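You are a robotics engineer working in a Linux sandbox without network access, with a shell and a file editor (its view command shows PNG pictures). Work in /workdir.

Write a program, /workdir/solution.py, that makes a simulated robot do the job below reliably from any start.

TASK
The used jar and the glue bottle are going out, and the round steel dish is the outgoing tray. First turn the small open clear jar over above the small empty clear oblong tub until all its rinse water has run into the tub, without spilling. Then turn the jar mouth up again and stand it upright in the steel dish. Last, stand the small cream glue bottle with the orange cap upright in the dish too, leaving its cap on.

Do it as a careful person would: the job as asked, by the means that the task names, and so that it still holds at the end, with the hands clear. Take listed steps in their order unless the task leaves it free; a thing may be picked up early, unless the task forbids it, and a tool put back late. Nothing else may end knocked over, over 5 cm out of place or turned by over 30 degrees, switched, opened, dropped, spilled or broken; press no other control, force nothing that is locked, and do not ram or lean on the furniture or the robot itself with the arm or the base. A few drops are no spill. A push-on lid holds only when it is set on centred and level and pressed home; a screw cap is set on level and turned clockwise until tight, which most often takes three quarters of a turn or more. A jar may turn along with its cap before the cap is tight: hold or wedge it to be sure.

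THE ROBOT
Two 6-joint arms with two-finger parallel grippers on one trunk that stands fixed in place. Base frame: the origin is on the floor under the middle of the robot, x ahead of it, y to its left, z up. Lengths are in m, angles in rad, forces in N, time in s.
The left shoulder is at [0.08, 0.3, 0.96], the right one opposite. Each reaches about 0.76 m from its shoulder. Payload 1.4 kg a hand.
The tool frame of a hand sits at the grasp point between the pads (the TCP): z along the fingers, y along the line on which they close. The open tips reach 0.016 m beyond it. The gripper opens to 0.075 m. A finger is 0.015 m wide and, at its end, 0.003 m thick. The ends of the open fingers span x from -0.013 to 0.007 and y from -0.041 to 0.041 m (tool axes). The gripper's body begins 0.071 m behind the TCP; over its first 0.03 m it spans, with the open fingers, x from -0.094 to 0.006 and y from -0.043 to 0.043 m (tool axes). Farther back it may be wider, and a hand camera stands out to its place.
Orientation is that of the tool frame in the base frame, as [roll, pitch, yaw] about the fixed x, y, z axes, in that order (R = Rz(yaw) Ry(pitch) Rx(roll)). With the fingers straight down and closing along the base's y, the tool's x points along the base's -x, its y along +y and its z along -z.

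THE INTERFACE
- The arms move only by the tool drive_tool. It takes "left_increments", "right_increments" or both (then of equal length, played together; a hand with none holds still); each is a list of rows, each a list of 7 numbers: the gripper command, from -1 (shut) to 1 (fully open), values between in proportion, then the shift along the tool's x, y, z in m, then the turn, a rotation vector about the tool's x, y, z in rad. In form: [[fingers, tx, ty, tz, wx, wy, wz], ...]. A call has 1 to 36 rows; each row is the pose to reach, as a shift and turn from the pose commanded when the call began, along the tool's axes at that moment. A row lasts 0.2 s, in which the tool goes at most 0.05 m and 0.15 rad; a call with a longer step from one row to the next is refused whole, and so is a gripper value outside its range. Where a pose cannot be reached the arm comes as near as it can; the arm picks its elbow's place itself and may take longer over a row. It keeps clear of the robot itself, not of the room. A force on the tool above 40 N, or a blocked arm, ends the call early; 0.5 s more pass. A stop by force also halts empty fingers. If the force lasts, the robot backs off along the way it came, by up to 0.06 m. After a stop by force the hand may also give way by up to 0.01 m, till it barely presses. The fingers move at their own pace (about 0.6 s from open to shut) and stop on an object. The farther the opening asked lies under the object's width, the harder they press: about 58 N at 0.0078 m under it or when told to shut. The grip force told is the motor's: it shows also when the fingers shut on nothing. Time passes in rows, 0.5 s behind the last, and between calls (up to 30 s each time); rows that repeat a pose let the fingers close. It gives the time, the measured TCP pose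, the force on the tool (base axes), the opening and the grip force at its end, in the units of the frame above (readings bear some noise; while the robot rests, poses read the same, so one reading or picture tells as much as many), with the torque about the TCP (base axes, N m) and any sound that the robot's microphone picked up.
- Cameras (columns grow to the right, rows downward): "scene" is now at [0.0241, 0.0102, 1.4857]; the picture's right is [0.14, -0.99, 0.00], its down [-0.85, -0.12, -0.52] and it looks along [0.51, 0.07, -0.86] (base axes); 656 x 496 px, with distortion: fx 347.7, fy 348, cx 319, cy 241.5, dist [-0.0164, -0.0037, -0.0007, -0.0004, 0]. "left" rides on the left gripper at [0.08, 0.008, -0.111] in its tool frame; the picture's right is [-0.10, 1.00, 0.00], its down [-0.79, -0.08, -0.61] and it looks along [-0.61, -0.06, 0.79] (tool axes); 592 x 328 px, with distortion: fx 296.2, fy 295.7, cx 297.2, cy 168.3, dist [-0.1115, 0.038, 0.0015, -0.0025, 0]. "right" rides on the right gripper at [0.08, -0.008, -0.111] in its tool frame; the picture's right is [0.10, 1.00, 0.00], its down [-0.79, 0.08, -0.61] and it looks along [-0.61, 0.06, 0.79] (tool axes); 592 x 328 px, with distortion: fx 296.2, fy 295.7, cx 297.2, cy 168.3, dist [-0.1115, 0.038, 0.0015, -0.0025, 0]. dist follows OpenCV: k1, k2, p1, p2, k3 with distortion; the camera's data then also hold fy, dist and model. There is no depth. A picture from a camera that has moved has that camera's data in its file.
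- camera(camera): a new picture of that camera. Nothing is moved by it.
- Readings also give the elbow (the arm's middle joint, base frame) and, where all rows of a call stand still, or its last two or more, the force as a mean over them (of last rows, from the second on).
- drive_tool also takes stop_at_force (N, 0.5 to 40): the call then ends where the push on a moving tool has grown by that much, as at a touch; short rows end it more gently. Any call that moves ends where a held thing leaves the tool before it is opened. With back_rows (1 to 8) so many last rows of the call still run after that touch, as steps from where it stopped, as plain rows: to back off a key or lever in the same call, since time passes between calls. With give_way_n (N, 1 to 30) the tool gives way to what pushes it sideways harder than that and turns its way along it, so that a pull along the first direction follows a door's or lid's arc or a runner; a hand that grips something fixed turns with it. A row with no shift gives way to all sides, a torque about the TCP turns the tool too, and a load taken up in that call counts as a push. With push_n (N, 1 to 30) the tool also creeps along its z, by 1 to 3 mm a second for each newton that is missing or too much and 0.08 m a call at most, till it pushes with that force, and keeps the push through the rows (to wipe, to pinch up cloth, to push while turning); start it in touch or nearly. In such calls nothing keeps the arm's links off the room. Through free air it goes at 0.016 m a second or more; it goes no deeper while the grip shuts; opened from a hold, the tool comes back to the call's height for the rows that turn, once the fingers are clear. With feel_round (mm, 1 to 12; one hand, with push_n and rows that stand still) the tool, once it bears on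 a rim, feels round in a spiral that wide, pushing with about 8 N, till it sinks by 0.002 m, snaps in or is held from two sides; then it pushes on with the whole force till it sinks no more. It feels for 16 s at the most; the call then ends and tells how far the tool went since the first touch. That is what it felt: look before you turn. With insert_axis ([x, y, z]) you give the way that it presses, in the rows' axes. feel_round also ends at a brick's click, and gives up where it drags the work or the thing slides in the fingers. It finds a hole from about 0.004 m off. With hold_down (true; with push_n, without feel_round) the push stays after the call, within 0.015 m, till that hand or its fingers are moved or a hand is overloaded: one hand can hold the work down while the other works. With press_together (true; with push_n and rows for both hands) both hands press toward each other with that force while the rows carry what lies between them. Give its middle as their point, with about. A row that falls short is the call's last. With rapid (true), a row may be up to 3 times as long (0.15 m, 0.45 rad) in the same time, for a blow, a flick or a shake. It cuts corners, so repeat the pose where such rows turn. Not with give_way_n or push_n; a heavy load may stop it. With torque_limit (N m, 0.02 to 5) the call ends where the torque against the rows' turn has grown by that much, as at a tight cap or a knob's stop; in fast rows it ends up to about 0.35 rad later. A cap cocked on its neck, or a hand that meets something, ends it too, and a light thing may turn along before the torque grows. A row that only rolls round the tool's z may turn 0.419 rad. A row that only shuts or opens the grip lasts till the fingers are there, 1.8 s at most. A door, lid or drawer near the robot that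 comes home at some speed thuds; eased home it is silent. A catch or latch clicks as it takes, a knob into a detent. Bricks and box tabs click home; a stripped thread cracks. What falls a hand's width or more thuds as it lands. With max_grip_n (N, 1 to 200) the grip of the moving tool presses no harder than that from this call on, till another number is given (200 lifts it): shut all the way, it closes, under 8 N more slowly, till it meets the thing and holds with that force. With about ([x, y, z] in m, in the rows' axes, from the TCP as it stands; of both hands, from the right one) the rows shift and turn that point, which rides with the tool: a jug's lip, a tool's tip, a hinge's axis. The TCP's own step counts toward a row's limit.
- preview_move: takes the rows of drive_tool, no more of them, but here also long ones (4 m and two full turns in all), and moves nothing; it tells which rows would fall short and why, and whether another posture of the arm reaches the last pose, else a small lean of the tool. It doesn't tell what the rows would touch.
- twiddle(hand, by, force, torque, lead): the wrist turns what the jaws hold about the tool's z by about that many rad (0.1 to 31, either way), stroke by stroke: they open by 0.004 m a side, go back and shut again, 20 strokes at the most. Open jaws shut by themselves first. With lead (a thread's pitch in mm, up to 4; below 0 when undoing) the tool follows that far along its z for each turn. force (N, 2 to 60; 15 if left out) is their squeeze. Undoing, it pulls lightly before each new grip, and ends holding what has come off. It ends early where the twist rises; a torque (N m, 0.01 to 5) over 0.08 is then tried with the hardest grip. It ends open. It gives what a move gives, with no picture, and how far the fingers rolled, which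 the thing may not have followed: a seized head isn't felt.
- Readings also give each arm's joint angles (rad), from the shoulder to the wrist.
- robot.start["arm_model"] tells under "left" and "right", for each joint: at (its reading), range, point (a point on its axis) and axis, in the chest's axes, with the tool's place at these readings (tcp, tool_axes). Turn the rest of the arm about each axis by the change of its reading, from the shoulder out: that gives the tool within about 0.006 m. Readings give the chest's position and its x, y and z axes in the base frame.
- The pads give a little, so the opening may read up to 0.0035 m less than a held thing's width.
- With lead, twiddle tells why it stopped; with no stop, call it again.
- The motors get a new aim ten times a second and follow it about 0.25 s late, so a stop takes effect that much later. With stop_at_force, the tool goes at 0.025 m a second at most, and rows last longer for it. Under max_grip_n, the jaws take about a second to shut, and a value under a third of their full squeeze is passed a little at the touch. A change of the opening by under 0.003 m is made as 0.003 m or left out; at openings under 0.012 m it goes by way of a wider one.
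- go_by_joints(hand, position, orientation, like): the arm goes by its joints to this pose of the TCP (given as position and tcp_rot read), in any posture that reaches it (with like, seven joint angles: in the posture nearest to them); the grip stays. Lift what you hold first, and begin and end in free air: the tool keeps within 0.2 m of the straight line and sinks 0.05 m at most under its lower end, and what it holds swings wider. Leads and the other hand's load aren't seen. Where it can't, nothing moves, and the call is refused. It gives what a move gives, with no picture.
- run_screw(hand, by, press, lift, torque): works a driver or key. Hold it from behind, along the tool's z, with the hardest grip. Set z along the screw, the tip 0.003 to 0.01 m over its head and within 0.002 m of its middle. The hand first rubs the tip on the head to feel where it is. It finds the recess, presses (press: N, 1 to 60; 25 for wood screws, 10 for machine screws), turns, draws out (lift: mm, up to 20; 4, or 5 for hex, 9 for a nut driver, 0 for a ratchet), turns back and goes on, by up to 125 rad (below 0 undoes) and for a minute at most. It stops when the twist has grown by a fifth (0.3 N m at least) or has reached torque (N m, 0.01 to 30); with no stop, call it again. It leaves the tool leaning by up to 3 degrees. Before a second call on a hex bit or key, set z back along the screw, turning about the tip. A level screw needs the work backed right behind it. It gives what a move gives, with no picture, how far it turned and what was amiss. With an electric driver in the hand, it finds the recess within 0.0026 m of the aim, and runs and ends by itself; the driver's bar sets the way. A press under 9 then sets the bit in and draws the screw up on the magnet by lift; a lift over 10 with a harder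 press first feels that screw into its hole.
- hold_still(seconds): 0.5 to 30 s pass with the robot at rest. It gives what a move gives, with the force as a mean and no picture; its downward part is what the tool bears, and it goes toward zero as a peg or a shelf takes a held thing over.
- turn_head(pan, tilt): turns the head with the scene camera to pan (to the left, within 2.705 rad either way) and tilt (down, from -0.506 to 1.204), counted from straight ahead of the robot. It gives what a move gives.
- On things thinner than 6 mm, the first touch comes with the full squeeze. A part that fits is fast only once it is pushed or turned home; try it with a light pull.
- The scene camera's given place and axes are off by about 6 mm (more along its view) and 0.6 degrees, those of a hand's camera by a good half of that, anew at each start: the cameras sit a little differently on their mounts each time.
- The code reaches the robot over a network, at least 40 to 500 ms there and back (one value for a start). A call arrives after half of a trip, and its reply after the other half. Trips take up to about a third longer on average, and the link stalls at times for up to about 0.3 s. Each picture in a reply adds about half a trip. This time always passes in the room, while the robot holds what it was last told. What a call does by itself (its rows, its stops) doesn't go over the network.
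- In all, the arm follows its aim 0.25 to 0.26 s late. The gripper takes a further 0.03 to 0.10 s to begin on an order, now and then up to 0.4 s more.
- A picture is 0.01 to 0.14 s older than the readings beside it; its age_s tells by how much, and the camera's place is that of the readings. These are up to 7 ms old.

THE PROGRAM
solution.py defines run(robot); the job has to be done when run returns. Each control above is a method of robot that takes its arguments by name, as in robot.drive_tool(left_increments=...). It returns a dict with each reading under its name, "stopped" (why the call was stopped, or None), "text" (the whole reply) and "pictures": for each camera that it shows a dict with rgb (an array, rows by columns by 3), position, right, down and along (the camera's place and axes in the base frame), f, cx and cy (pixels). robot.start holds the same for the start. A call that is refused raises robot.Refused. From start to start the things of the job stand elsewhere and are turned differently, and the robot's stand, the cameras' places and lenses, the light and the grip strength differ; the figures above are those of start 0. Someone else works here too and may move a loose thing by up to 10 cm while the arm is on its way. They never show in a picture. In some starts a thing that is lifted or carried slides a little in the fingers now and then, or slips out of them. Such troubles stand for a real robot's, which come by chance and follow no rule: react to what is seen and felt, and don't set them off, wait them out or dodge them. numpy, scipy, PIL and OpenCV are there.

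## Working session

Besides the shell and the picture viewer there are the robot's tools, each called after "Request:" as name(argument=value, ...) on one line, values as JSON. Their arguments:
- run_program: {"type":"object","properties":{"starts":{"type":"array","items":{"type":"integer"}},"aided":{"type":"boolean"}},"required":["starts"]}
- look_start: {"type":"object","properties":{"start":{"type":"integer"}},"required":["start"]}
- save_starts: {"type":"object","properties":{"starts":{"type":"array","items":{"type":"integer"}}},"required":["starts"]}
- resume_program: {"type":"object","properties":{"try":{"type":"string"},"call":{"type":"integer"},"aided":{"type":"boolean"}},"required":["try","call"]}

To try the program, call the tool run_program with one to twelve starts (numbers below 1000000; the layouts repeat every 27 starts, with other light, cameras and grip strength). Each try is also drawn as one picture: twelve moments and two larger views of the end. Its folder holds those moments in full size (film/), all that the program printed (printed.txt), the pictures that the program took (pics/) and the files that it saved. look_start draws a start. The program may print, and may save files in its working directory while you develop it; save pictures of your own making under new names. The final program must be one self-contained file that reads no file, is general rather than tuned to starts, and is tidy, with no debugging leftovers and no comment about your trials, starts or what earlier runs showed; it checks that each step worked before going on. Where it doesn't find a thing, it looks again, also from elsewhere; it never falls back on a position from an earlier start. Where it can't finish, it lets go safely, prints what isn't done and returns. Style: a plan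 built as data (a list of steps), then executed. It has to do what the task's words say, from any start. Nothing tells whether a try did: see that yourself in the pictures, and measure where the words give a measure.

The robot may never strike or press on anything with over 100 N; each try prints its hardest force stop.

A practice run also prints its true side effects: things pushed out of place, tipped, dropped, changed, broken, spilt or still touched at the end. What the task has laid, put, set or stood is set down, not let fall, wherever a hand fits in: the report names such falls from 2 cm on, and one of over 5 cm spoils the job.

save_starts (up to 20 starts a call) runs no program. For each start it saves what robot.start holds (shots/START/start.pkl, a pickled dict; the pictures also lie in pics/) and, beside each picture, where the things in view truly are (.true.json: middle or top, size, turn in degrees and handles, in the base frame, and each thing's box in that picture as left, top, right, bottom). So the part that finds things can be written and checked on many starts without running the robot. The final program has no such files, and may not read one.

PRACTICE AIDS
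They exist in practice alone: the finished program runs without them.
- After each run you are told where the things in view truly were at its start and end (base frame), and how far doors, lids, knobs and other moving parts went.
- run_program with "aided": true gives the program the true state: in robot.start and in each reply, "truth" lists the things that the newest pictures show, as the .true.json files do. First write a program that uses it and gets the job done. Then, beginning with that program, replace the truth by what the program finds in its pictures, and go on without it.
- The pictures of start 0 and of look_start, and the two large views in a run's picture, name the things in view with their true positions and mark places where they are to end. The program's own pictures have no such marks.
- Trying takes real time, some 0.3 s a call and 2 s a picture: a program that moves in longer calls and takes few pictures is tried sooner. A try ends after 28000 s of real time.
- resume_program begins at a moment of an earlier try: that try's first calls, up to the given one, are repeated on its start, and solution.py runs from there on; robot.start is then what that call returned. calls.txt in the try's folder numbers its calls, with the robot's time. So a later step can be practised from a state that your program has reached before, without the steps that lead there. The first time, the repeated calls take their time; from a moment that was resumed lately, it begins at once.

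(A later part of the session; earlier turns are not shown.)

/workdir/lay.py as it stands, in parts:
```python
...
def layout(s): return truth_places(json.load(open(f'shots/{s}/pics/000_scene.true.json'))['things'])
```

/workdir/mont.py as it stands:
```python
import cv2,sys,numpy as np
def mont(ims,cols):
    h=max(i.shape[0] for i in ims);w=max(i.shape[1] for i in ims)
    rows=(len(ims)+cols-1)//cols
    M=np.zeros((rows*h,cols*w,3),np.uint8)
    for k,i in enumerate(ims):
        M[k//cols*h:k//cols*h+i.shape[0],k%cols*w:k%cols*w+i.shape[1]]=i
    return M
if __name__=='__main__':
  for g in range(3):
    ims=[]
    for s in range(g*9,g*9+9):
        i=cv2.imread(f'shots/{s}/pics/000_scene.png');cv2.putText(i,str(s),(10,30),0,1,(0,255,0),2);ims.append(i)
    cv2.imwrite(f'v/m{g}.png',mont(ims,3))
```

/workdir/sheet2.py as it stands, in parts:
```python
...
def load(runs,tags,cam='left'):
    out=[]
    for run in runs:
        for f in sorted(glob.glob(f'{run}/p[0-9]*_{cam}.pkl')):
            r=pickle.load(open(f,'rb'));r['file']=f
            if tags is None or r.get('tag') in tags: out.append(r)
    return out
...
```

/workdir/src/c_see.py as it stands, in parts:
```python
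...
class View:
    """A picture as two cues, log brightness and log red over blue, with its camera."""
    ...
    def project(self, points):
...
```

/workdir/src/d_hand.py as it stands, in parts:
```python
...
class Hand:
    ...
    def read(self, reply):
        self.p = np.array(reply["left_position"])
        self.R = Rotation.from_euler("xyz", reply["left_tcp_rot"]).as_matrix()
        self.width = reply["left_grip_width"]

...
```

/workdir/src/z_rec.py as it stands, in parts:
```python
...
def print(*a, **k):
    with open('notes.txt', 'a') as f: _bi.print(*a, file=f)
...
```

```bash
cd /workdir && cat src/c_see.py src/d_hand.py
```

```text
# ---------------------------------------------------------------------------- seeing

class View:
    """A picture as two cues, log brightness and log red over blue, with its camera."""

    def __init__(self, picture):
        self.p = np.array(picture["position"], float)
        self.R = Rotation.from_matrix(np.c_[picture["right"], picture["down"], picture["along"]]).as_matrix()
        self.focal = np.array([picture["f"], picture.get("fy", picture["f"])])
        self.centre = np.array([picture["cx"], picture["cy"]])
        self.dist = picture.get("dist", np.zeros(5))
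        rgb = cv2.GaussianBlur(picture["rgb"].astype(np.float32), (0, 0), 0.8) + 6
        self.cues = np.dstack([np.log(rgb.mean(2)), np.log(rgb[..., 0] / rgb[..., 2])])

    def project(self, points):
        local = ((points - self.p) @ self.R).astype(np.float32)
        depth = np.maximum(local[..., 2], 1e-3)
        x, y = local[..., 0] / depth, local[..., 1] / depth
        k1, k2, p1, p2, k3 = map(float, self.dist)
        square = np.minimum(x * x + y * y, 2.5)
        bulge = 1 + square * (k1 + square * (k2 + square * k3))
        bent = [x * bulge + 2 * p1 * x * y + p2 * (square + 2 * x * x),
                y * bulge + 2 * p2 * x * y + p1 * (square + 2 * y * y)]
        return (np.stack(bent, -1) * self.focal + self.centre).astype(np.float32)

    def hide(self, balls):
        """Blank out the hull of these balls (rows of x, y, z, radius)."""
        angles = np.linspace(0, 2 * math.pi, 12, endpoint=False)
        rims = balls[:, None, :3] + balls[:, None, 3:] * (heading(angles) @ self.R.T)
        hull = cv2.convexHull(np.clip(self.project(rims), -3000, 3000).reshape(-1, 2).round().astype(np.int32))
        cv2.fillConvexPoly(self.cues, hull, (math.nan, math.nan))

    def sample(self, points):
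        """Cues at points (poses by points by 3); not a number where they are out of sight."""
        return cv2.remap(self.cues, self.project(points), None, cv2.INTER_LINEAR, borderValue=(math.nan, math.nan))


def soft(x):
    return x / (1 + np.abs(x))


def cooler(inside, outside, *_):
    return soft((outside - inside)[..., 1] / 0.06)


def warmer(inside, outside, *_):
    return soft((inside - outside)[..., 1] / 0.06)


def darker(inside, outside, *_):
    return soft((outside - inside)[..., 0] / 0.2)


def lighter(inside, outside, *_):
    return soft((inside - outside)[..., 0] / 0.15)


def change(a, b):
    return soft(np.linalg.norm((a - b) / np.float32([0.15, 0.12]), axis=-1))


def sharp(inside, outside, before, after, _):
    return change(inside, outside) - change(before, after)


def pale_line(inside, outside, before, after, middle):
    return np.minimum(cooler(middle, inside) + lighter(middle, inside), cooler(middle, outside) + lighter(middle, outside)) / 2


def hoop(height, half, corner=None, count=32):
    """Points round a level circle or rounded rectangle, and their outward normals."""
    half = np.broadcast_to(half, 2)
    corner = half[0] if corner is None else corner
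    normals = heading(np.linspace(0, 2 * math.pi, 720) + 1e-4)
    points = normals * corner + np.sign(normals) * np.r_[half - corner, 0] + UP * height
    along = np.r_[0, np.cumsum(np.linalg.norm(np.diff(points, axis=0), axis=1))]
    at = (np.arange(count) + 0.5) / count * along[-1]
    points, normals = ([np.interp(at, along, column) for column in part.T] for part in (points, normals))
    return np.transpose(points), unit(np.transpose(normals))


def line(start, end, normal, count=20):
    return np.linspace(start, end, count), np.tile(normal, (count, 1))


@dataclass
class Edge:
    """A line by which a thing shows, and the test for it. With a second, lower hoop it is the
    outline of the wall between the two; ends says how much its upper end, its sides and its lower end count."""
    test: callable
    upper: tuple
    lower: tuple = None
    ends: tuple = (1, 1, 1)
    weight: float = 1.0

    def seen_from(self, eye):
        """Points, outward normals and weights, for eyes given in the thing's axes."""
        (points, normals), count = self.upper, len(self.upper[0])
        if self.lower is None:
            return points, normals, np.full((len(eye), count), self.weight / count)
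        lower = self.lower[0]
        facing = np.cross(np.cross(UP, normals), points - lower)
        front = eye @ facing.T > (facing * points).sum(1)
        points_out = [np.where(front[..., None], lower, points)]
        normals_out, weights = [np.where(front[..., None], self.lower[1], normals)], [np.where(front, self.ends[2], self.ends[0])]
        turning = front.astype(int) - np.roll(front, 1, 1)
        steps = np.linspace(0.1, 0.9, 5)[:, None]
        for k in (turning.argmax(1), turning.argmin(1)):
            points_out.append(lower[k, None] + steps * (points - lower)[k, None])
            normals_out.append(np.broadcast_to(normals[k, None], points_out[-1].shape))
            weights.append(np.repeat(front.any(1)[:, None] * self.ends[1], len(steps), 1))
        weights = np.hstack(weights)
        return np.hstack(points_out), np.hstack(normals_out), self.weight * weights / np.maximum(weights.sum(1, keepdims=True), 1e-6)


def axes_of(poses):
    """A pose is the middle of the foot, the yaw, and a lean about the base's x and y."""
    return turn(0, poses[..., 4]) @ turn(1, poses[..., 5]) @ turn(2, poses[..., 3])


def match(view, edges, poses, pixels):
    """For each pose, how well the picture shows the edges there, and what share of them is in sight."""
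    R, feet = axes_of(poses), poses[:, None, :3]
    eye = ((view.p - feet) @ R)[:, 0]
    total = seen = 0
    for edge in edges:
        points, normals, weights = edge.seen_from(eye)
        points, normals = feet + points @ np.swapaxes(R, 1, 2), normals @ np.swapaxes(R, 1, 2)
        step = pixels / view.focal[0] * ((points - view.p) @ view.R[:, 2:])
        across, along = step * normals, step * np.cross(R[:, None, :, 2], normals)
        offsets = (-across, across, -along, along, 0) if edge.test in (sharp, pale_line) else (-across, across)
        values = edge.test(*(view.sample(points + offset) for offset in offsets))
        total, seen = total + np.nansum(values * weights, 1), seen + (np.isfinite(values) * weights).sum(1)
    whole = sum(edge.weight for edge in edges)
    return total / np.maximum(np.sqrt(seen * whole), 0.5 * whole), seen / whole


def locate(view, edges, guess, spread, free, pixels=2.5):
    """The pose that fits best: a grid over guess +- spread, whose best spots are then refined by
    sampling, with free as the first scatter of each number. Gives the pose and its score."""
    rng = np.random.default_rng(0)
    counts = [1 + 2 * math.ceil(s / (f + 1e-9)) for s, f in zip(spread, free)]
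    grid = guess + np.stack(np.meshgrid(*[np.linspace(-s, s, n) for s, n in zip(spread, counts)]), -1).reshape(-1, 6)
    scores = np.concatenate([match(view, edges, part, pixels)[0] for part in np.array_split(grid, len(grid) // 2000 + 1)])
    found = []
    for _ in range(3):
        pose, scatter = grid[scores.argmax()], np.diag(free)
        scores[(np.abs(grid - pose) <= 2.5 * np.array(free)).all(1)] = -1
        for width in np.geomspace(pixels, 1.2, 7):
            poses = pose + rng.normal(size=(160, len(scatter))) @ scatter
            lean = ((poses - guess)[:, 4:] ** 2).sum(1)
            best = poses[np.argsort(2 * lean - match(view, edges, poses, width)[0])[:24]]
            scatter = np.vstack([(best - pose) * 0.2, np.diag(free) * 0.04])
            pose = best.mean(0)
        found.append((match(view, edges, pose[None], 1.5)[0][0], pose))
    score, pose = max(found, key=lambda pair: pair[0])
    return pose, score


TUB_RIM, TUB_FOOT = hoop(TUB_HEIGHT - 0.002, TUB_HALF, TUB_CORNER, 48), hoop(0.002, (0.069, 0.034), 0.012, 48)
FROM_AFAR = {
    "table": [Edge(cooler, line((0.02, -0.007, 0), (0.5, -0.007, 0), (0, 1, 0))),
              Edge(lighter, line((0.02, 0, 0), (0.5, 0, 0), (0, 1, 0))),
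              Edge(cooler, line((0.007, -0.02, 0), (0.007, -0.4, 0), (-1, 0, 0)), weight=2)],
    "dish": [Edge(sharp, hoop(DISH_HEIGHT, DISH_RADIUS)), Edge(darker, hoop(DISH_HEIGHT, DISH_RADIUS)),
             Edge(cooler, hoop(DISH_HEIGHT, DISH_RADIUS)), Edge(lighter, hoop(0.003, 0.058))],
    "tub": [Edge(cooler, TUB_RIM, TUB_FOOT)],
    "jar": [Edge(cooler, hoop(0.053, JAR_RADIUS), hoop(0.003, JAR_RADIUS), (0, 1, 1)),
            Edge(cooler, hoop(RING_HEIGHT, RING_RADIUS + 0.001), hoop(0.06, RING_RADIUS + 0.001), (1, 0, 0), 0.5),
            Edge(pale_line, hoop(RING_HEIGHT, RING_RADIUS - 0.0018), weight=1.5)],
    "bottle": [Edge(warmer, hoop(BOTTLE_HEIGHT, CAP_RADIUS), hoop(0.091, CAP_RADIUS), (1, 0.5, 1)),
               Edge(lighter, hoop(BOTTLE_HEIGHT, CAP_RADIUS)),
               Edge(sharp, hoop(0.08, BOTTLE_RADIUS), hoop(0.002, BOTTLE_RADIUS), (0, 2, 1))],
}


# ---------------------------------------------------------------------------- moving the hand

class Hand:
    """Drives the left hand in base axes and keeps track of the pose last commanded."""

    def __init__(self, robot):
        self.robot, self.arm = robot, Arm(robot.start)
        self.read(robot.start)
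        self.aim, self.fingers = (self.p, self.R), 1.0

    def read(self, reply):
        self.p = np.array(reply["left_position"])
        self.R = Rotation.from_euler("xyz", reply["left_tcp_rot"]).as_matrix()
        self.width = reply["left_grip_width"]

    def drive(self, poses, **options):
        """One row for each pose."""
        for first in range(0, len(poses), 36):
            batch, (p0, R0) = poses[first:first + 36], self.aim
            rows = [[self.fingers, *(R0.T @ (p - p0)).tolist(), *rotvec(R0.T @ R).tolist()] for p, R in batch]
            reply = self.robot.drive_tool(left_increments=rows, **options)
            self.read(reply)
            p, R = self.aim = batch[-1]
            astray = np.linalg.norm(p - self.p) > 0.045 or np.linalg.norm(rotvec(R.T @ self.R)) > rad(8)
            if reply["stopped"] or astray:
                self.aim = (self.p, self.R)
                raise Trouble(f"the arm did not arrive ({reply['stopped'] or 'it fell short'})")

    def follow(self, positions, rotations, speed=0.15, spin=0.6, dwell=0):
        """Go through closely spaced poses, easing in and out; speed in m/s, spin in rad/s."""
        positions = np.vstack([self.aim[0], positions])
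        rotations = np.concatenate([[self.aim[1]], rotations])
        shifts, turns = np.diff(positions, axis=0), rotvec(np.swapaxes(rotations[:-1], 1, 2) @ rotations[1:])
        seconds = np.maximum(np.linalg.norm(shifts, axis=1) / speed, np.linalg.norm(turns, axis=1) / spin)
        clock = np.r_[0, np.cumsum(seconds + 1e-6)]
        count = math.ceil(clock[-1] / 0.2) + 2
        ramp = np.minimum(np.minimum(np.arange(1, count + 1), np.arange(count, 0, -1)), 2.0)
        poses = []
        for at in np.interp(np.cumsum(ramp) / ramp.sum() * clock[-1], clock, np.arange(len(clock))):
            k = min(int(at), len(shifts) - 1)
            poses.append((positions[k] + (at - k) * shifts[k],
                          rotations[k] @ Rotation.from_rotvec((at - k) * turns[k]).as_matrix()))
        self.drive(poses + poses[-1:] * dwell)

    def shift(self, by, speed=0.06):
        """Move the commanded point. The arm's lag rides along, so the tool moves by as much."""
        self.follow([self.aim[0] + by], [self.aim[1]], speed)

    def reach(self, p, within=(0.002, 0.002, 0.004), speed=0.06):
        """Bring the measured tool point to p, making up for the soft joints."""
        for _ in range(4):
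            miss = p - self.p
            if (np.abs(miss) < within).all() or np.linalg.norm(self.aim[0] - self.p) > 0.028:
                return
            self.shift(miss, speed)

    def grip(self, opening, force=200.0):
        self.fingers = float(np.clip(2 * opening / MAX_OPENING - 1, -1, 1))
        self.drive([self.aim] * 2, max_grip_n=force)
```

```bash
cd /workdir && cat src/e_plan.py src/f_aid.py src/z_rec.py
```

```text
# ---------------------------------------------------------------------------- choosing poses

@dataclass
class Kind:
    """How a thing is handled. A pitch over 90 degrees puts the hand camera above the thing."""
    radius: float
    height: float
    grip_height: float
    pitches: tuple
    release: float      # opening of the fingers when it is let go
    off_centre: float   # how far from the middle of the dish it is to stand


KINDS = {
    "jar": Kind(JAR_RADIUS, JAR_HEIGHT, 0.046, (rad(131),), MAX_OPENING, 0.021),
    "bottle": Kind(BOTTLE_RADIUS, BOTTLE_HEIGHT, 0.066, tuple(np.radians([125, 115, 105, 90, 75, 60])), 0.054, 0.037),
}
AZIMUTHS = np.radians(np.arange(-180.0, 180.0, 5.0))
JOINT_SLACK = rad(5)
FULL_TILT = rad(142)


@dataclass
class Load:
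    """A thing in the fingers: the middle of its foot and its upward axis, in tool axes."""
    name: str
    foot: np.ndarray
    axis: np.ndarray

    def balls(self):
        kind = KINDS[self.name]
        side = np.array([0.0, 1.0, 0.0])
        angles = np.linspace(0, 2 * math.pi, 8, endpoint=False)[:, None]
        around = np.cos(angles) * side + np.sin(angles) * np.cross(self.axis, side)
        balls = [(*(self.foot + h * self.axis), kind.radius)
                 for h in np.linspace(kind.radius, kind.height - kind.radius, 3)]
        for h, r in ((0.007, kind.radius - 0.006), (kind.height - 0.007, 0.6 * kind.radius)):
            balls += [(*point, 0.007) for point in self.foot + h * self.axis + r * around]
        return np.array(balls)


def best_stance(arm, p, pitch, opening, blocks, lift=0.10):
    """The tool axes with the given pitch that have the most room at point p and above it,
    and a merit: the gap in m, less a little for a joint near its limit."""
    R = tool_rotation(AZIMUTHS, pitch)
    low, high = arm.posture(p, R), arm.posture(p + lift * UP, R)
    slack = np.minimum(arm.slack(low), arm.slack(high))
    usable = np.flatnonzero(slack > JOINT_SLACK)
    if not len(usable):
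        return -1.0, None
    balls = hand_balls(opening)
    gap = np.minimum(clearance(arm, low[usable], balls, blocks), clearance(arm, high[usable], balls, blocks))
    merit = 0.02 * np.tanh(gap / 0.02) + 0.001 * np.tanh(gap / 0.05) - 0.006 * np.exp(-slack[usable] / rad(8))
    return merit.max(), R[usable[merit.argmax()]]


def dish_stance(arm, places, name, spot, pitch, grip_height):
    """The best stance for setting a thing down at a spot in the dish. The rim counts as a
    little lower than it is, since the fingers always pass close over it."""
    blocks = obstacles(places, without=(name, "dish"))
    blocks.append(drum(places["dish"], DISH_RADIUS, TABLE_Z + DISH_HEIGHT - 0.006, hole=DISH_RADIUS - 0.006))
    return best_stance(arm, np.r_[spot[:2], DISH_FLOOR_Z + grip_height], pitch, KINDS[name].release, blocks, 0.08)


def bottle_spot(places):
    """The middle of the room that the jar leaves on the dish's floor."""
    away = (places["dish"] - places["jar"])[:2]
    off = np.linalg.norm(away)
    along = np.clip((JAR_RADIUS - off + DISH_FLOOR_RADIUS) / 2, 0.03, DISH_FLOOR_RADIUS - BOTTLE_RADIUS - 0.002)
    return places["dish"][:2] + away / max(off, 1e-6) * along


def jar_side(arm, places, pitch, grip_height):
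    """The way from the middle of the dish to the jar's spot that suits both set-downs best."""
    def merit(angle):
        spot = places["dish"][:2] + KINDS["jar"].off_centre * heading(angle)[:2]
        after = {**places, "jar": np.r_[spot, DISH_FLOOR_Z, 0]}
        jar = dish_stance(arm, places, "jar", spot, pitch, grip_height)[0]
        bottle = max(dish_stance(arm, after, "bottle", bottle_spot(after), tilt, KINDS["bottle"].grip_height)[0]
                     - view_cost(tilt) for tilt in KINDS["bottle"].pitches)
        return min(jar, bottle) + 0.2 * (jar + bottle)
    return heading(max(AZIMUTHS[::3], key=merit))[:2]


def view_cost(pitch):
    """A small handicap for a pitch at which the hand camera sees the thing from the side."""
    return 0.005 * (1 - math.cos(rad(126) - pitch))


def route(arm, start, goal, balls, blocks, margin=0.03):
    """Postures from pose start to pose goal: straight up, across by the joints, straight down,
    no higher than it takes to keep the margin."""
    (p0, R0), (p1, R1) = start, goal
    steps = np.linspace(0, 1, 25)[:, None]
    best = (-math.inf, None)
    for level in min(p0[2], p1[2]) + np.arange(0, 0.2, 0.015):
        rise = arm.posture(p0 + steps[::3] * UP * max(level - p0[2], 0), R0)
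        fall = arm.posture(p1 + steps[::-3] * UP * max(level - p1[2], 0), R1)
        across = rise[-1] + steps * (fall[0] - rise[-1])
        if arm.slack(fall).min() < 0 or arm.slack(rise).min() < min(0, arm.slack(rise[0])) - 1e-3:
            continue
        gap = clearance(arm, across, balls, blocks).min()
        if gap > best[0] + 0.002:
            best = (gap, np.vstack([rise, across, fall]))
        if gap > margin:
            break
    if best[0] < 0.004:
        raise Trouble("no free way for the arm")
    return best[1]


def pour_path(arm, places, load, hand, side=1):
    """Tool poses that roll the jar from a safe lean to upside down while its lip stays over the
    middle of the tub, as low as is safe. side tells from which way the wrist rolls."""
    tub, blocks = places["tub"], obstacles(places, without=("jar",))
    balls = np.vstack([hand, load.balls()])
    bearing = math.atan2(*(tub[:2] - arm.base[:2])[::-1])
    last_pitch = math.pi - FULL_TILT - math.asin(-load.axis[2])
    s = np.linspace(0, 1, 31)
    heights = TABLE_Z + TUB_HEIGHT + np.arange(0.02, 0.17, 0.006)
    best = (math.inf, None)
    for swing in np.radians([0, -20, 20, -40]):
        for first_pitch in np.radians([50, 40, 30, 20]):
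            R = tool_rotation(bearing + swing * (1 - s), first_pitch + (last_pitch - first_pitch) * s ** 1.3, 0.0,
                              side * rad(105) * np.maximum(1 - 1.2 * s, 0))
            axis = R @ load.axis
            tilt = np.arccos(axis[:, 2])
            lip = R @ load.foot + JAR_HEIGHT * axis + NECK_RADIUS * unit(axis * axis[:, 2:] - UP)
            p = np.c_[tub[:2] - lip[:, :2] - 0.006 * axis[:, :2], -lip[:, 2]]
            q = arm.posture(p[:, None] + heights[:, None] * UP, R[:, None])
            fits = (arm.slack(q) > JOINT_SLACK) & (clearance(arm, q, balls, blocks) > 0.022)
            if not fits.any(1).all():
                continue
            height = np.pad(heights[fits.argmax(1)], 3, "edge")
            height = np.convolve(np.lib.stride_tricks.sliding_window_view(height, 3).max(1), np.ones(5) / 5, "valid")
            p[:, 2] += height
            slack = min(arm.slack(arm.posture(p, R)).min(), arm.slack(arm.posture(p[0] + 0.05 * UP, R[0])))
            flowing = (tilt > rad(75)) & (tilt < rad(120))
            cost = height[flowing].mean() + 0.02 * tilt[0] + 0.01 * abs(swing) + 0.03 * math.exp(-slack / rad(8))
            if slack > rad(3) and tilt[0] < rad(66) and cost < best[0]:
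                best = (cost, (p, R, tilt))
    if best[1] is None:
        raise Trouble("the tub is out of reach for pouring")
    return best[1]


# ---------------------------------------------------------------------------- the job
HOVER = 0.10

class Job:
    def __init__(self, robot):
        self.robot = robot
        self.hand, self.eyes = Hand(robot), Eyes(robot)
        self.arm, self.places, self.load = self.hand.arm, {}, None
        robot.state = lambda: dict(places={k: v.copy() for k, v in self.places.items()}, load=self.load and (self.load.name, self.load.foot, self.load.axis), aim=self.hand.aim)

    def balls(self):
        hand = hand_balls(self.hand.width)
        return hand if self.load is None else np.vstack([hand, self.load.balls()])

    def travel(self, p, R, **pace):
        blocks = obstacles(self.places, without=[self.load.name] if self.load else [])
        self.hand.follow(*self.arm.pose(route(self.arm, self.hand.aim, (p, R), self.balls(), blocks)), **pace)

    def survey(self):
        self.robot.turn_head(pan=0.2, tilt=1.0)
        self.eyes.look_round(self.places, 'survey')

    def come_down(self, goal, heights):
        level = 0
        for _ in range(9):
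            p = goal(heights[level])
            off = np.linalg.norm((p - self.hand.p)[:2])
            if off > (0.03 if level == 0 else 0.015):
                raise Trouble("it has been moved")
            if off < 0.005:
                level += 1
                if level == len(heights):
                    return p
            self.hand.reach(p + heights[level] * UP)
        raise Trouble("the hand does not settle")

    def pick(self, name):
        if self.load:
            return
        kind, places = KINDS[name], self.places
        self.hand.grip(MAX_OPENING)
        def merit(pitch):
            here, R = best_stance(self.arm, places[name][:3] + UP * kind.grip_height, pitch, MAX_OPENING, obstacles(places, [name]))
            if name == 'bottle':
                here = min(here, dish_stance(self.arm, places, name, bottle_spot(places), pitch, kind.grip_height)[0])
            return here - view_cost(pitch), pitch, R
        m, self.pitch, R = max(map(merit, kind.pitches), key=lambda x: x[0])
        print(name, 'merit', round(m, 4), 'pitch', round(math.degrees(self.pitch)))
        self.travel(places[name][:3] + UP * (kind.grip_height + HOVER), R)
        if name == 'jar' or True: self.eyes.look_round(places, f'{name} hover')
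        self.come_down(lambda h: self.eyes.look_close(name, places, f'{name} {h}')[:3] + UP * kind.grip_height, (HOVER, 0.04, 0))
        self.hand.grip(0, 45)
        print('width', self.hand.width)
        if abs(self.hand.width - 2 * kind.radius) > 0.006:
            self.hand.grip(MAX_OPENING)
            raise Trouble("missed")
        place = self.eyes.look_close(name, places, f'{name} gripped')
        self.load = Load(name, self.hand.R.T @ (place[:3] - self.hand.p), self.hand.R.T @ UP)
        self.hand.shift(UP * 0.09, 0.08)
        self.eyes.look_close('dish', places, f'{name} lifted')
        print('width', self.hand.width)

    def pour(self):
        self.pick('jar')
        self.eyes.look_round(self.places, 'before pour')
        for _ in range(3):
            tub = self.places['tub']
            p, R, tilt = pour_path(self.arm, self.places, self.load, hand_balls(self.hand.width))
            self.travel(p[0] + 0.03 * UP, R[0])
            self.eyes.look_round(self.places, 'pre-pour')
            self.eyes.look_close('tub', self.places, 'pre-pour')
            if np.linalg.norm((self.places['tub'] - tub)[:2]) < 0.008:
                break
        self.hand.reach(p[0], (0.003, 0.003, 0.005))
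        lag = self.hand.aim[0] - self.hand.p
        print('lag', lag)
        k = np.searchsorted(tilt, rad(95))
        self.hand.follow(p[:k] + lag, R[:k], spin=0.35)
        print('lag', self.hand.aim[0] - self.hand.p, np.degrees(rotvec(self.hand.aim[1] @ self.hand.R.T)))
        self.eyes.look_round(self.places, 'mid pour')
        self.eyes.look_close('tub', self.places, 'mid pour')
        self.hand.follow(p[k:] + lag, R[k:], spin=0.35, dwell=15)
        print('lag', self.hand.aim[0] - self.hand.p, np.degrees(rotvec(self.hand.aim[1] @ self.hand.R.T)))
        self.eyes.look_round(self.places, 'end pour')
        self.eyes.look_close('tub', self.places, 'end pour')
        self.hand.follow(p[::-1] + lag, R[::-1], spin=0.6)

    def stand(self, name):
        self.pick(name)
        kind, places = KINDS[name], self.places
        grip_height = -self.load.foot @ self.load.axis
        self.eyes.look_round(places, f'{name} before dish')
        if name == 'jar':
            off = kind.off_centre * jar_side(self.arm, places, self.pitch, grip_height)
        else:
            off = bottle_spot(places) - places['dish'][:2]
        m, R = dish_stance(self.arm, places, name, places['dish'][:2] + off, self.pitch, grip_height)
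        R = Rotation.align_vectors([UP], [R @ self.load.axis])[0].as_matrix() @ R
        self.travel(np.r_[places['dish'][:2] + off, DISH_FLOOR_Z + 0.10] - R @ self.load.foot, R)
        self.eyes.look_round(places, f'{name} dish hover')
        def goal(h):
            return np.r_[self.eyes.look_close('dish', places, f'{name} dish {h}')[:2] + off, DISH_FLOOR_Z] - self.hand.R @ self.load.foot
        p = self.come_down(goal, (0.10, 0.045, 0.012))
        for _ in range(7):
            z = self.hand.p[2]
            self.hand.shift(-0.004 * UP, 0.03)
            print('  down', round(self.hand.p[2] - p[2], 4), round(self.hand.aim[0][2] - p[2], 4))
            if self.hand.p[2] < p[2] + 0.006 and z - self.hand.p[2] < 0.0012 and self.hand.aim[0][2] < self.hand.p[2] - 0.004:
                break
        self.eyes.look_close('dish', places, f'{name} down')
        self.hand.grip(kind.release)
        self.load = None
        self.eyes.look_close(name, places, f'{name} released')
        self.hand.shift(UP * 0.11, 0.08)
        self.eyes.look_close(name, places, f'{name} left')

    def withdraw(self):
        self.travel(*self.home)
        self.eyes.look_round(self.places, 'end')

    def recover(self):
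        self.hand.read(self.robot.hold_still(seconds=0.5))
        if self.load and abs(self.hand.width - 2 * KINDS[self.load.name].radius) > 0.006:
            print('lost', self.hand.width)
            self.load = None
            self.hand.grip(MAX_OPENING)
        self.eyes.look_close('dish', self.places, 'trouble')
        self.hand.shift(UP * max(0.9 - self.hand.p[2], 0.01))
        self.eyes.look_close('dish', self.places, 'trouble up')
        self.eyes.look_round(self.places, 'trouble')


PLAN = [("find", Job.survey), ("pick jar", Job.pick, "jar"), ("pour", Job.pour), ("stand jar", Job.stand, "jar"),
        ("pick bottle", Job.pick, "bottle"), ("stand bottle", Job.stand, "bottle"), ("withdraw", Job.withdraw)]


def run(robot):
    job = Job(robot)
    job.home = (job.hand.p + UP * 0.08, job.hand.R)
    for what, action, *args in PLAN:
        for attempt in range(3):
            try:
                print('==', what, robot.calls)
                action(job, *args)
                break
            except Trouble as trouble:
                print('trouble:', trouble)
                job.recover()
        else:
            print('not done', what)
            return


import pickle as _pk, builtins as _bi
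def print(*a, **k):
    with open('notes.txt', 'a') as f: _bi.print(*a, file=f)
class Rec:
    """practice recorder"""
    def __init__(self, robot):
        self.r, self.start, self.Refused, self.n, self.tag, self.last, self.seen, self.calls = robot, robot.start, robot.Refused, 0, '', robot.start, {}, 0
        self.log = []
    def __getattr__(self, name):
        f = getattr(self.r, name)
        def call(**k):
            rep = f(**k); self.calls += 1
            for t in rep.get('truth', []):
                if t['name'] in ('silica gel jar', 'small glue bottle', 'dry box', 'nut dish'):
                    c = np.array(t.get('centre', t.get('top'))); o = self.seen.get(t['name'])
                    now = rep if 'left_position' in rep else self.last
                    held = now['left_grip_width'] < 0.07 and np.linalg.norm(c - now['left_position']) < 0.04
                    if o is not None and np.linalg.norm(c - o) > 0.0025 and not held: print('   * moved', t['name'], o, '->', c, 'tilt', t.get('tilt'), 'call', self.calls)
                    self.seen[t['name']] = c
            if 'left_position' in rep:
                self.last = rep
                self.log.append((self.calls, name, k, {a: b for a, b in rep.items() if a != 'pictures'}))
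                if rep.get('stopped'): print('   * stopped', self.calls, rep['stopped'], '|', rep['text'][:200].replace('\n', ' '))
                for line in rep['text'].split('\n'):
                    if 'sound' in line or 'heard' in line: print('   * ', self.calls, line[:200])
            if name == 'camera':
                self.n += 1
                _pk.dump({'pictures': rep['pictures'], 'truth': rep.get('truth'), 'tag': self.tag, 'call': self.calls, 'state': getattr(self, 'state', lambda: None)(),
                          'read': {a: b for a, b in self.last.items() if a not in ('pictures', 'truth', 'arm_model')}}, open(f"p{self.n:03d}_{k['camera']}.pkl", 'wb'))
            return rep
        return call
_run = run
def run(robot):
    np.set_printoptions(precision=4, suppress=True, linewidth=200)
    rec = Rec(robot)
    try: _run(rec)
    finally: _pk.dump((rec.log, {a: b for a, b in robot.start.items() if a != 'pictures'}), open('log.pkl', 'wb'))
```

```bash
cd /workdir && cat t4.py ov.py sheet2.py err.py inhand.py; cat src/c_stub.py; ls runs | head -80; ls runs/010_start5 | head -80
```

```text
exec(''.join(open(f'src/{f}.py').read() for f in ['a_head','b_arm','c_see']))
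import pickle,glob,time,sys
from lay import *
np.set_printoptions(precision=3,suppress=True,linewidth=220)
def one(s):
    st=pickle.load(open(f'shots/{s}/start.pkl','rb'));v=View(st['pictures']['scene']);P=layout(s);out={}
    for n in names:
        t0=time.time()
        if n=='table': g=np.r_[.31,.25,.74,0,0,0];sp=(.13,.13,0,0,0,0)
        else: g=np.r_[P['table'][:2]+(.21,-.19),.74,0,0,0];sp=(.2,.19,0,rad(85) if n=='tub' else 0,0,0)
        fr=(.006,.006,0,rad(9) if n=='tub' else 0,0,0) if n!='bottle' else (.004,.004,0,0,0,0)
        if n=='tub': fr=(.008,.008,0,rad(10),0,0)
        pose,sc=locate(v,FROM_AFAR[n],g,sp,fr)
        # runner up: hide the found thing
        v2=View(st['pictures']['scene'])
        if n!='table':
            r={'jar':.03,'bottle':.018,'tub':.05,'dish':.06}[n];h={'jar':.07,'bottle':.1,'tub':.03,'dish':.02}[n]
            v2.hide(np.array([[*pose[:3]+UP*.01,r],[*pose[:3]+UP*h,r]]));p2,s2=locate(v2,FROM_AFAR[n],g,sp,fr)
        else: s2=0
        out[n]=(*(pose[:2]-P[n][:2])*1000,(np.degrees(pose[3]-P[n][3])+90)%180-90 if n=='tub' else 0,sc,s2,(time.time()-t0)/2)
    return out
if __name__=='__main__':
    from multiprocessing import Pool
    names=sys.argv[2].split(',');S=range(*map(int,sys.argv[1].split(':')))
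    cv2.setNumThreads(1)
    res=Pool(2).map(one,S)
    for n in names:
        A=np.array([r[n] for r in res]);e=np.hypot(A[:,0],A[:,1])
        print(n,'mean',A[:,:3].mean(0),'sd',A[:,:3].std(0),'score',np.percentile(A[:,3],[0,5,50,100]),'false',np.percentile(A[:,4],[50,95,100]),'t',A[:,5].mean().round(2))
        for s,a in zip(S,A):
            if np.hypot(a[0],a[1])>25 or abs(a[2])>8 or a[3]<a[4]+.05: print('   ',s,a)
import cv2,numpy as np
def overlay(G,pic,items,box=None,sc=3,gain=1.3,label=''):
    """items: list of (edges,pose,color)"""
    v=G['View'](pic);im=pic['rgb'][...,::-1]
    box=box or (0,0,im.shape[1],im.shape[0]);x0,y0,x1,y1=box
    im=cv2.copyMakeBorder(im,300,300,300,300,0)[y0+300:y1+300,x0+300:x1+300]
    im=cv2.resize(cv2.convertScaleAbs(im,alpha=gain),None,fx=sc,fy=sc,interpolation=cv2.INTER_CUBIC)
    for edges,pose,col in items:
        R=G['axes_of'](pose);eye=((v.p-pose[:3])@R)[None]
        for e in edges:
            p,n,w=e.seen_from(eye);p=p.reshape(-1,3)[w[0]>0]
            for u in (v.project(pose[:3]+p@R.T)-(x0,y0)+.5)*sc-.5:
                if np.abs(u).max()<1e4: cv2.circle(im,tuple(np.round(u).astype(int).tolist()),1,col,-1)
    cv2.putText(im,label,(4,14),0,.45,(0,255,0),1)
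    return im
import sys,glob,pickle
from cam import *
from mont import mont
def load(runs,tags,cam='left'):
    out=[]
    for run in runs:
        for f in sorted(glob.glob(f'{run}/p[0-9]*_{cam}.pkl')):
            r=pickle.load(open(f,'rb'));r['file']=f
            if tags is None or r.get('tag') in tags: out.append(r)
    return out
if __name__=='__main__':
    ims=[];sc=float(sys.argv[3]);cols=int(sys.argv[4])
    for run in sum([sorted(glob.glob('runs/'+g)) for g in sys.argv[1].split(',')],[]):
        rs=load([run],None,sys.argv[5] if len(sys.argv)>5 else 'left')
        for tag in sys.argv[2].split(','):
            x=[r for r in rs if r['tag']==tag]
            if not x: ims.append(np.zeros((10,10,3),np.uint8));continue
            n,p=list(x[-1]['pictures'].items())[0];im=p['rgb']
            if n=='scene': im=cv2.resize(im[110:330,150:547],(592,328),interpolation=cv2.INTER_CUBIC)
            im=cv2.resize(cv2.convertScaleAbs(im[...,::-1],alpha=1.3),None,fx=sc,fy=sc,interpolation=cv2.INTER_AREA)
            cv2.putText(im,x[-1]['file'][9:].replace('.pkl','')+' '+tag,(5,14),0,.45,(0,255,0),1);ims.append(im)
    cv2.imwrite('v/a.png',mont(ims,cols))
import sys,pickle,glob,numpy as np
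from scipy.spatial.transform import Rotation
np.set_printoptions(precision=0,suppress=True,linewidth=220)
for run in sys.argv[1:]:
    log,st=pickle.load(open(run+'/log.pkl','rb'));o=run[5:]+':';first=None;last=None
    for c,n,k,r in log:
        if not 'truth' in r: continue
        w=r['left_grip_width']
        t=[x for x in r['truth'] if x['name']=='silica gel jar']
        if not .055<w<.068: first=None;continue
        if not t: continue
        R=Rotation.from_euler('xyz',r['left_tcp_rot']).as_matrix();d=(np.array(t[0]['centre'])-r['left_position'])*1000
        if first is None: first=R.T@[0,0,1.];last=None
        tl=np.degrees(np.arccos((R@first)[2]))
        if last is None or abs(tl-last)>8: o+=f' | {d} {t[0]["tilt"]}/{tl:.0f}'
        last=tl
    print(o)
import sys,pickle,glob,numpy as np
from scipy.spatial.transform import Rotation
np.set_printoptions(precision=1,suppress=True,linewidth=220)
for run in sys.argv[1:]:
    log,st=pickle.load(open(run+'/log.pkl','rb'));last=None;o=run[5:]+':'
    for c,n,k,r in log:
        if not 'truth' in r: continue
        w=r['left_grip_width']
        nm='silica gel jar' if .055<w<.068 else 'small glue bottle' if .025<w<.04 else None
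        t=[x for x in r['truth'] if x['name']==nm]
        if not t:
            if not nm: last=None
            continue
        R=Rotation.from_euler('xyz',r['left_tcp_rot']).as_matrix();d=R.T@(np.array(t[0]['centre'])-r['left_position'])*1000
        if last is None: o+=f'\n   {nm[6:10]} c{c} {d}';last=d
        elif np.linalg.norm(d-last)>4.5: o+=f' c{c} {d} t{t[0]["tilt"]}';last=d
    print(o)
# ---------------------------------------------------------------------------- (practice stub)
import pickle
NAMES = {'jar': 'silica gel jar', 'bottle': 'small glue bottle', 'tub': 'dry box', 'dish': 'nut dish'}

class Eyes:
    def __init__(self, robot):
        self.robot = robot
    def truth(self, reply):
        t = {x['name']: x for x in reply['truth']}; P = {}
        if 'clear tool box' in t: P['table'] = np.r_[np.array(t['clear tool box']['centre'][:2]) + [0.312 - .498, 0.273 + .232], 0.74, 0]
        for k, n in NAMES.items():
            if n in t:
                x = t[n]; P[k] = np.r_[x.get('centre', x.get('top'))[:2], x.get('foot_top_z', [.74])[0], math.radians(x['yaw'])]
        return P
    def look_round(self, places, tag=''):
        self.robot.tag = tag
        places.update(self.truth(self.robot.camera(camera='scene')))
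    def look_close(self, name, places, tag=''):
        self.robot.tag = tag
        P = self.truth(self.robot.camera(camera='left'))
        if name in P: places[name] = P[name]
        return places[name]
003_start0
004_start0
005_start4
009_start1
009_start2
010_start10
010_start11
010_start12
010_start2
010_start3
010_start5
010_start6
010_start7
010_start8
010_start9
011_start10
011_start11
011_start2
011_start9
calls.txt
film
film.png
log.pkl
notes.txt
p001_scene.pkl
p002_scene.pkl
p003_left.pkl
p004_left.pkl
p005_left.pkl
p006_left.pkl
p007_left.pkl
p008_scene.pkl
p009_scene.pkl
p010_left.pkl
p011_scene.pkl
p012_left.pkl
p013_scene.pkl
p014_left.pkl
p015_scene.pkl
p016_scene.pkl
p017_left.pkl
p018_left.pkl
p019_left.pkl
p020_left.pkl
p021_left.pkl
p022_left.pkl
p023_scene.pkl
p024_left.pkl
p025_left.pkl
p026_left.pkl
p027_left.pkl
p028_left.pkl
p029_scene.pkl
p030_scene.pkl
p031_left.pkl
p032_left.pkl
p033_left.pkl
p034_left.pkl
p035_left.pkl
p036_left.pkl
p037_scene.pkl
pics
printed.txt
solution.py
```

View /workdir/start0/pics/000_scene.png

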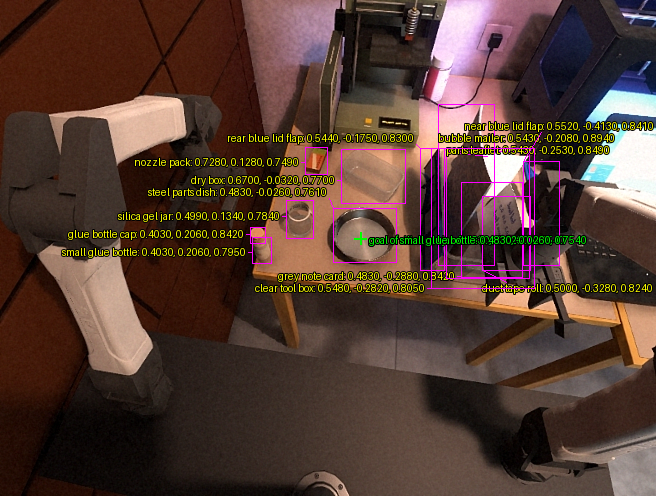

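```bash
cd /workdir && cat runs/011_start2/notes.txt | head -30; python3 - <<'E'
import sheet2,glob
for r in sorted(glob.glob('runs/011_*')):
    print(r,[x['tag'] for x in sheet2.load([r],None)])
E
python3 sheet2.py '011_*' 'jar 0.1,jar 0.04,jar 0' 0.85 3
```

```text
== find 0
== pick jar 2
jar merit 0.0118 pitch 120
width 0.0622
width 0.0622
== carry 14
runs/011_start10 ['jar 0.1', 'jar 0.04', 'jar 0', 'jar gripped', 'jar lifted']
runs/011_start11 ['jar 0.1', 'jar 0.04', 'jar 0', 'jar gripped', 'jar lifted']
runs/011_start2 ['jar 0.1', 'jar 0.04', 'jar 0', 'jar gripped', 'jar lifted']
runs/011_start9 ['jar 0.1', 'jar 0.04', 'jar 0', 'jar gripped', 'jar lifted']
```

View /workdir/v/a.png

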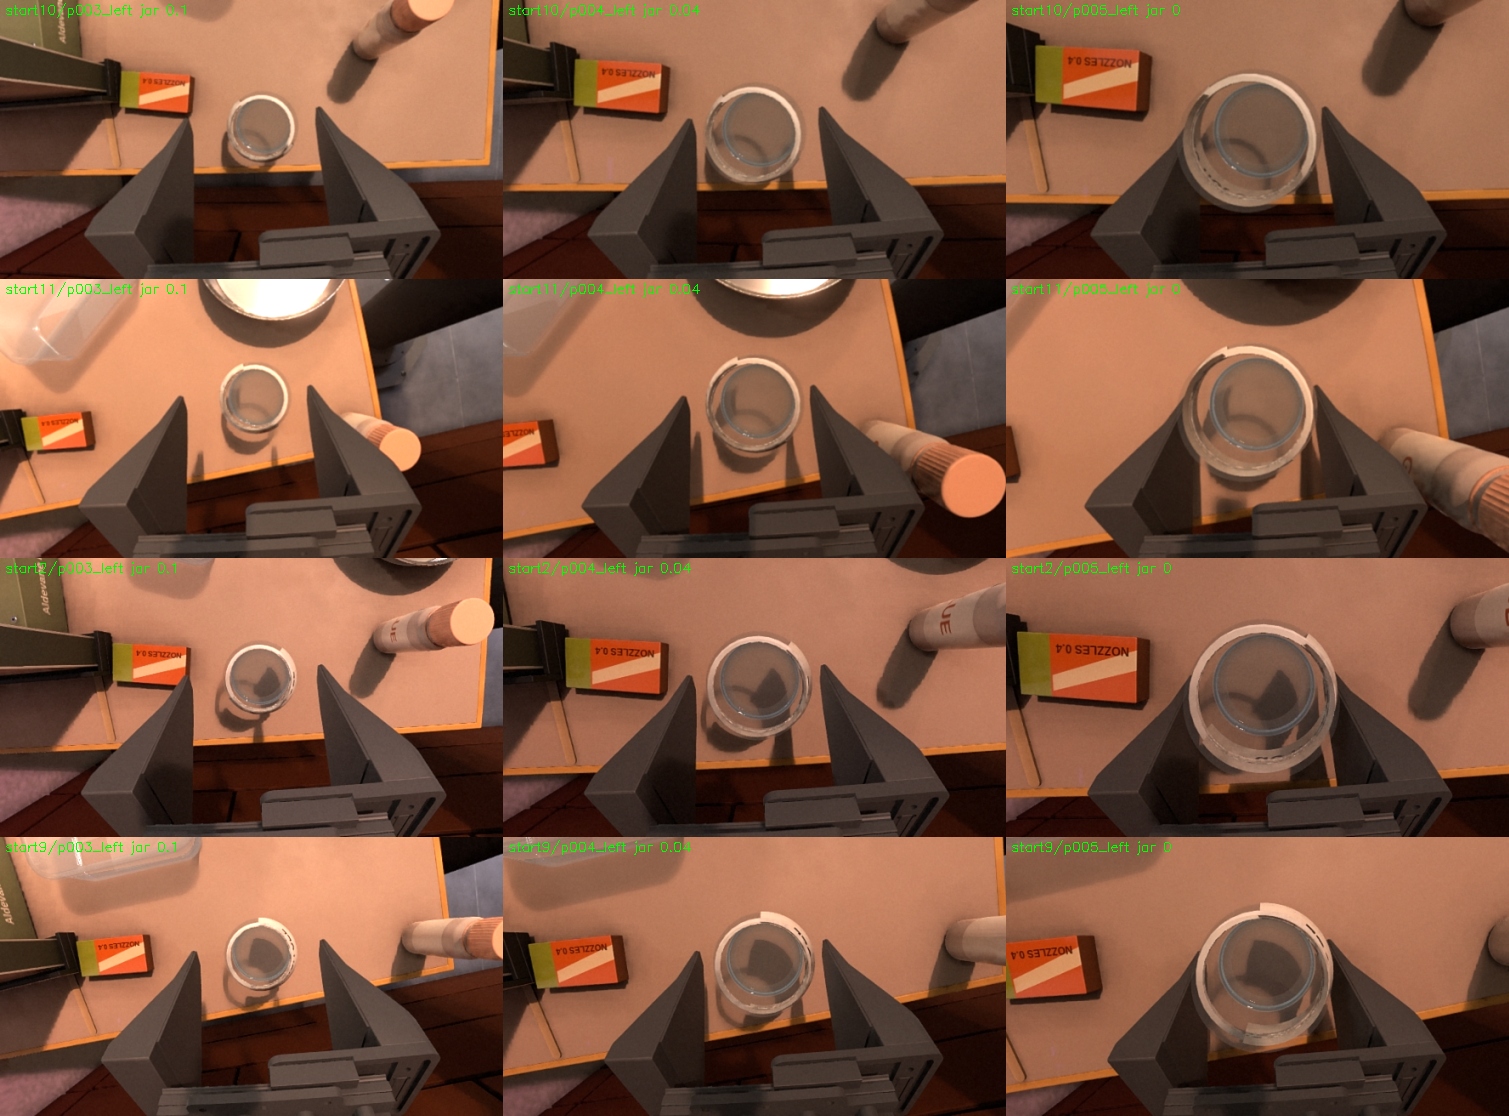

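```bash
cd /workdir && cat lay.py mont.py | head -60; cat > t7.py <<'E'
exec(''.join(open(f'src/{f}.py').read() for f in ['a_head','b_arm','c_see']))
import pickle,sys
from lay import *
from mont import mont
ims=[]
n=sys.argv[1];h=int(sys.argv[3]);sc=int(sys.argv[4])
for s in range(*map(int,sys.argv[2].split(':'))):
    st=pickle.load(open(f'shots/{s}/start.pkl','rb'));pic=st['pictures']['scene'];v=View(pic);P=layout(s)
    u=v.project(np.r_[P[n][:2],.74+{'bottle':.06,'jar':.04,'dish':.02,'tub':.03}[n]][None])[0].round().astype(int)
    im=cv2.copyMakeBorder(pic['rgb'][...,::-1],60,60,60,60,0)[u[1]+60-h:u[1]+60+h,u[0]+60-h:u[0]+60+h]
    im=cv2.resize(im,None,fx=sc,fy=sc,interpolation=cv2.INTER_CUBIC);cv2.putText(im,str(s),(3,12),0,.45,(0,255,0),1);ims.append(im)
cv2.imwrite('v/a.png',mont(ims,int(sys.argv[5])))
E
python3 t7.py bottle 0:40 28 3 10
```

```text
import json,numpy as np,math
def truth_places(things):
    t={x['name']:x for x in things};P={}
    if 'clear tool box' in t: P['table']=np.r_[np.array(t['clear tool box']['centre'][:2])+[0.312-.498,0.273+.232],0.74,0]
    for k,n in [('jar','silica gel jar'),('bottle','small glue bottle'),('tub','dry box'),('dish','nut dish')]:
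        if n in t:
            x=t[n];P[k]=np.r_[x.get('centre',x.get('top'))[:2],x.get('foot_top_z',[.74])[0],math.radians(x['yaw'])]
    return P
def layout(s): return truth_places(json.load(open(f'shots/{s}/pics/000_scene.true.json'))['things'])
import cv2,sys,numpy as np
def mont(ims,cols):
    h=max(i.shape[0] for i in ims);w=max(i.shape[1] for i in ims)
    rows=(len(ims)+cols-1)//cols
    M=np.zeros((rows*h,cols*w,3),np.uint8)
    for k,i in enumerate(ims):
        M[k//cols*h:k//cols*h+i.shape[0],k%cols*w:k%cols*w+i.shape[1]]=i
    return M
if __name__=='__main__':
  for g in range(3):
    ims=[]
    for s in range(g*9,g*9+9):
        i=cv2.imread(f'shots/{s}/pics/000_scene.png');cv2.putText(i,str(s),(10,30),0,1,(0,255,0),2);ims.append(i)
    cv2.imwrite(f'v/m{g}.png',mont(ims,3))
```

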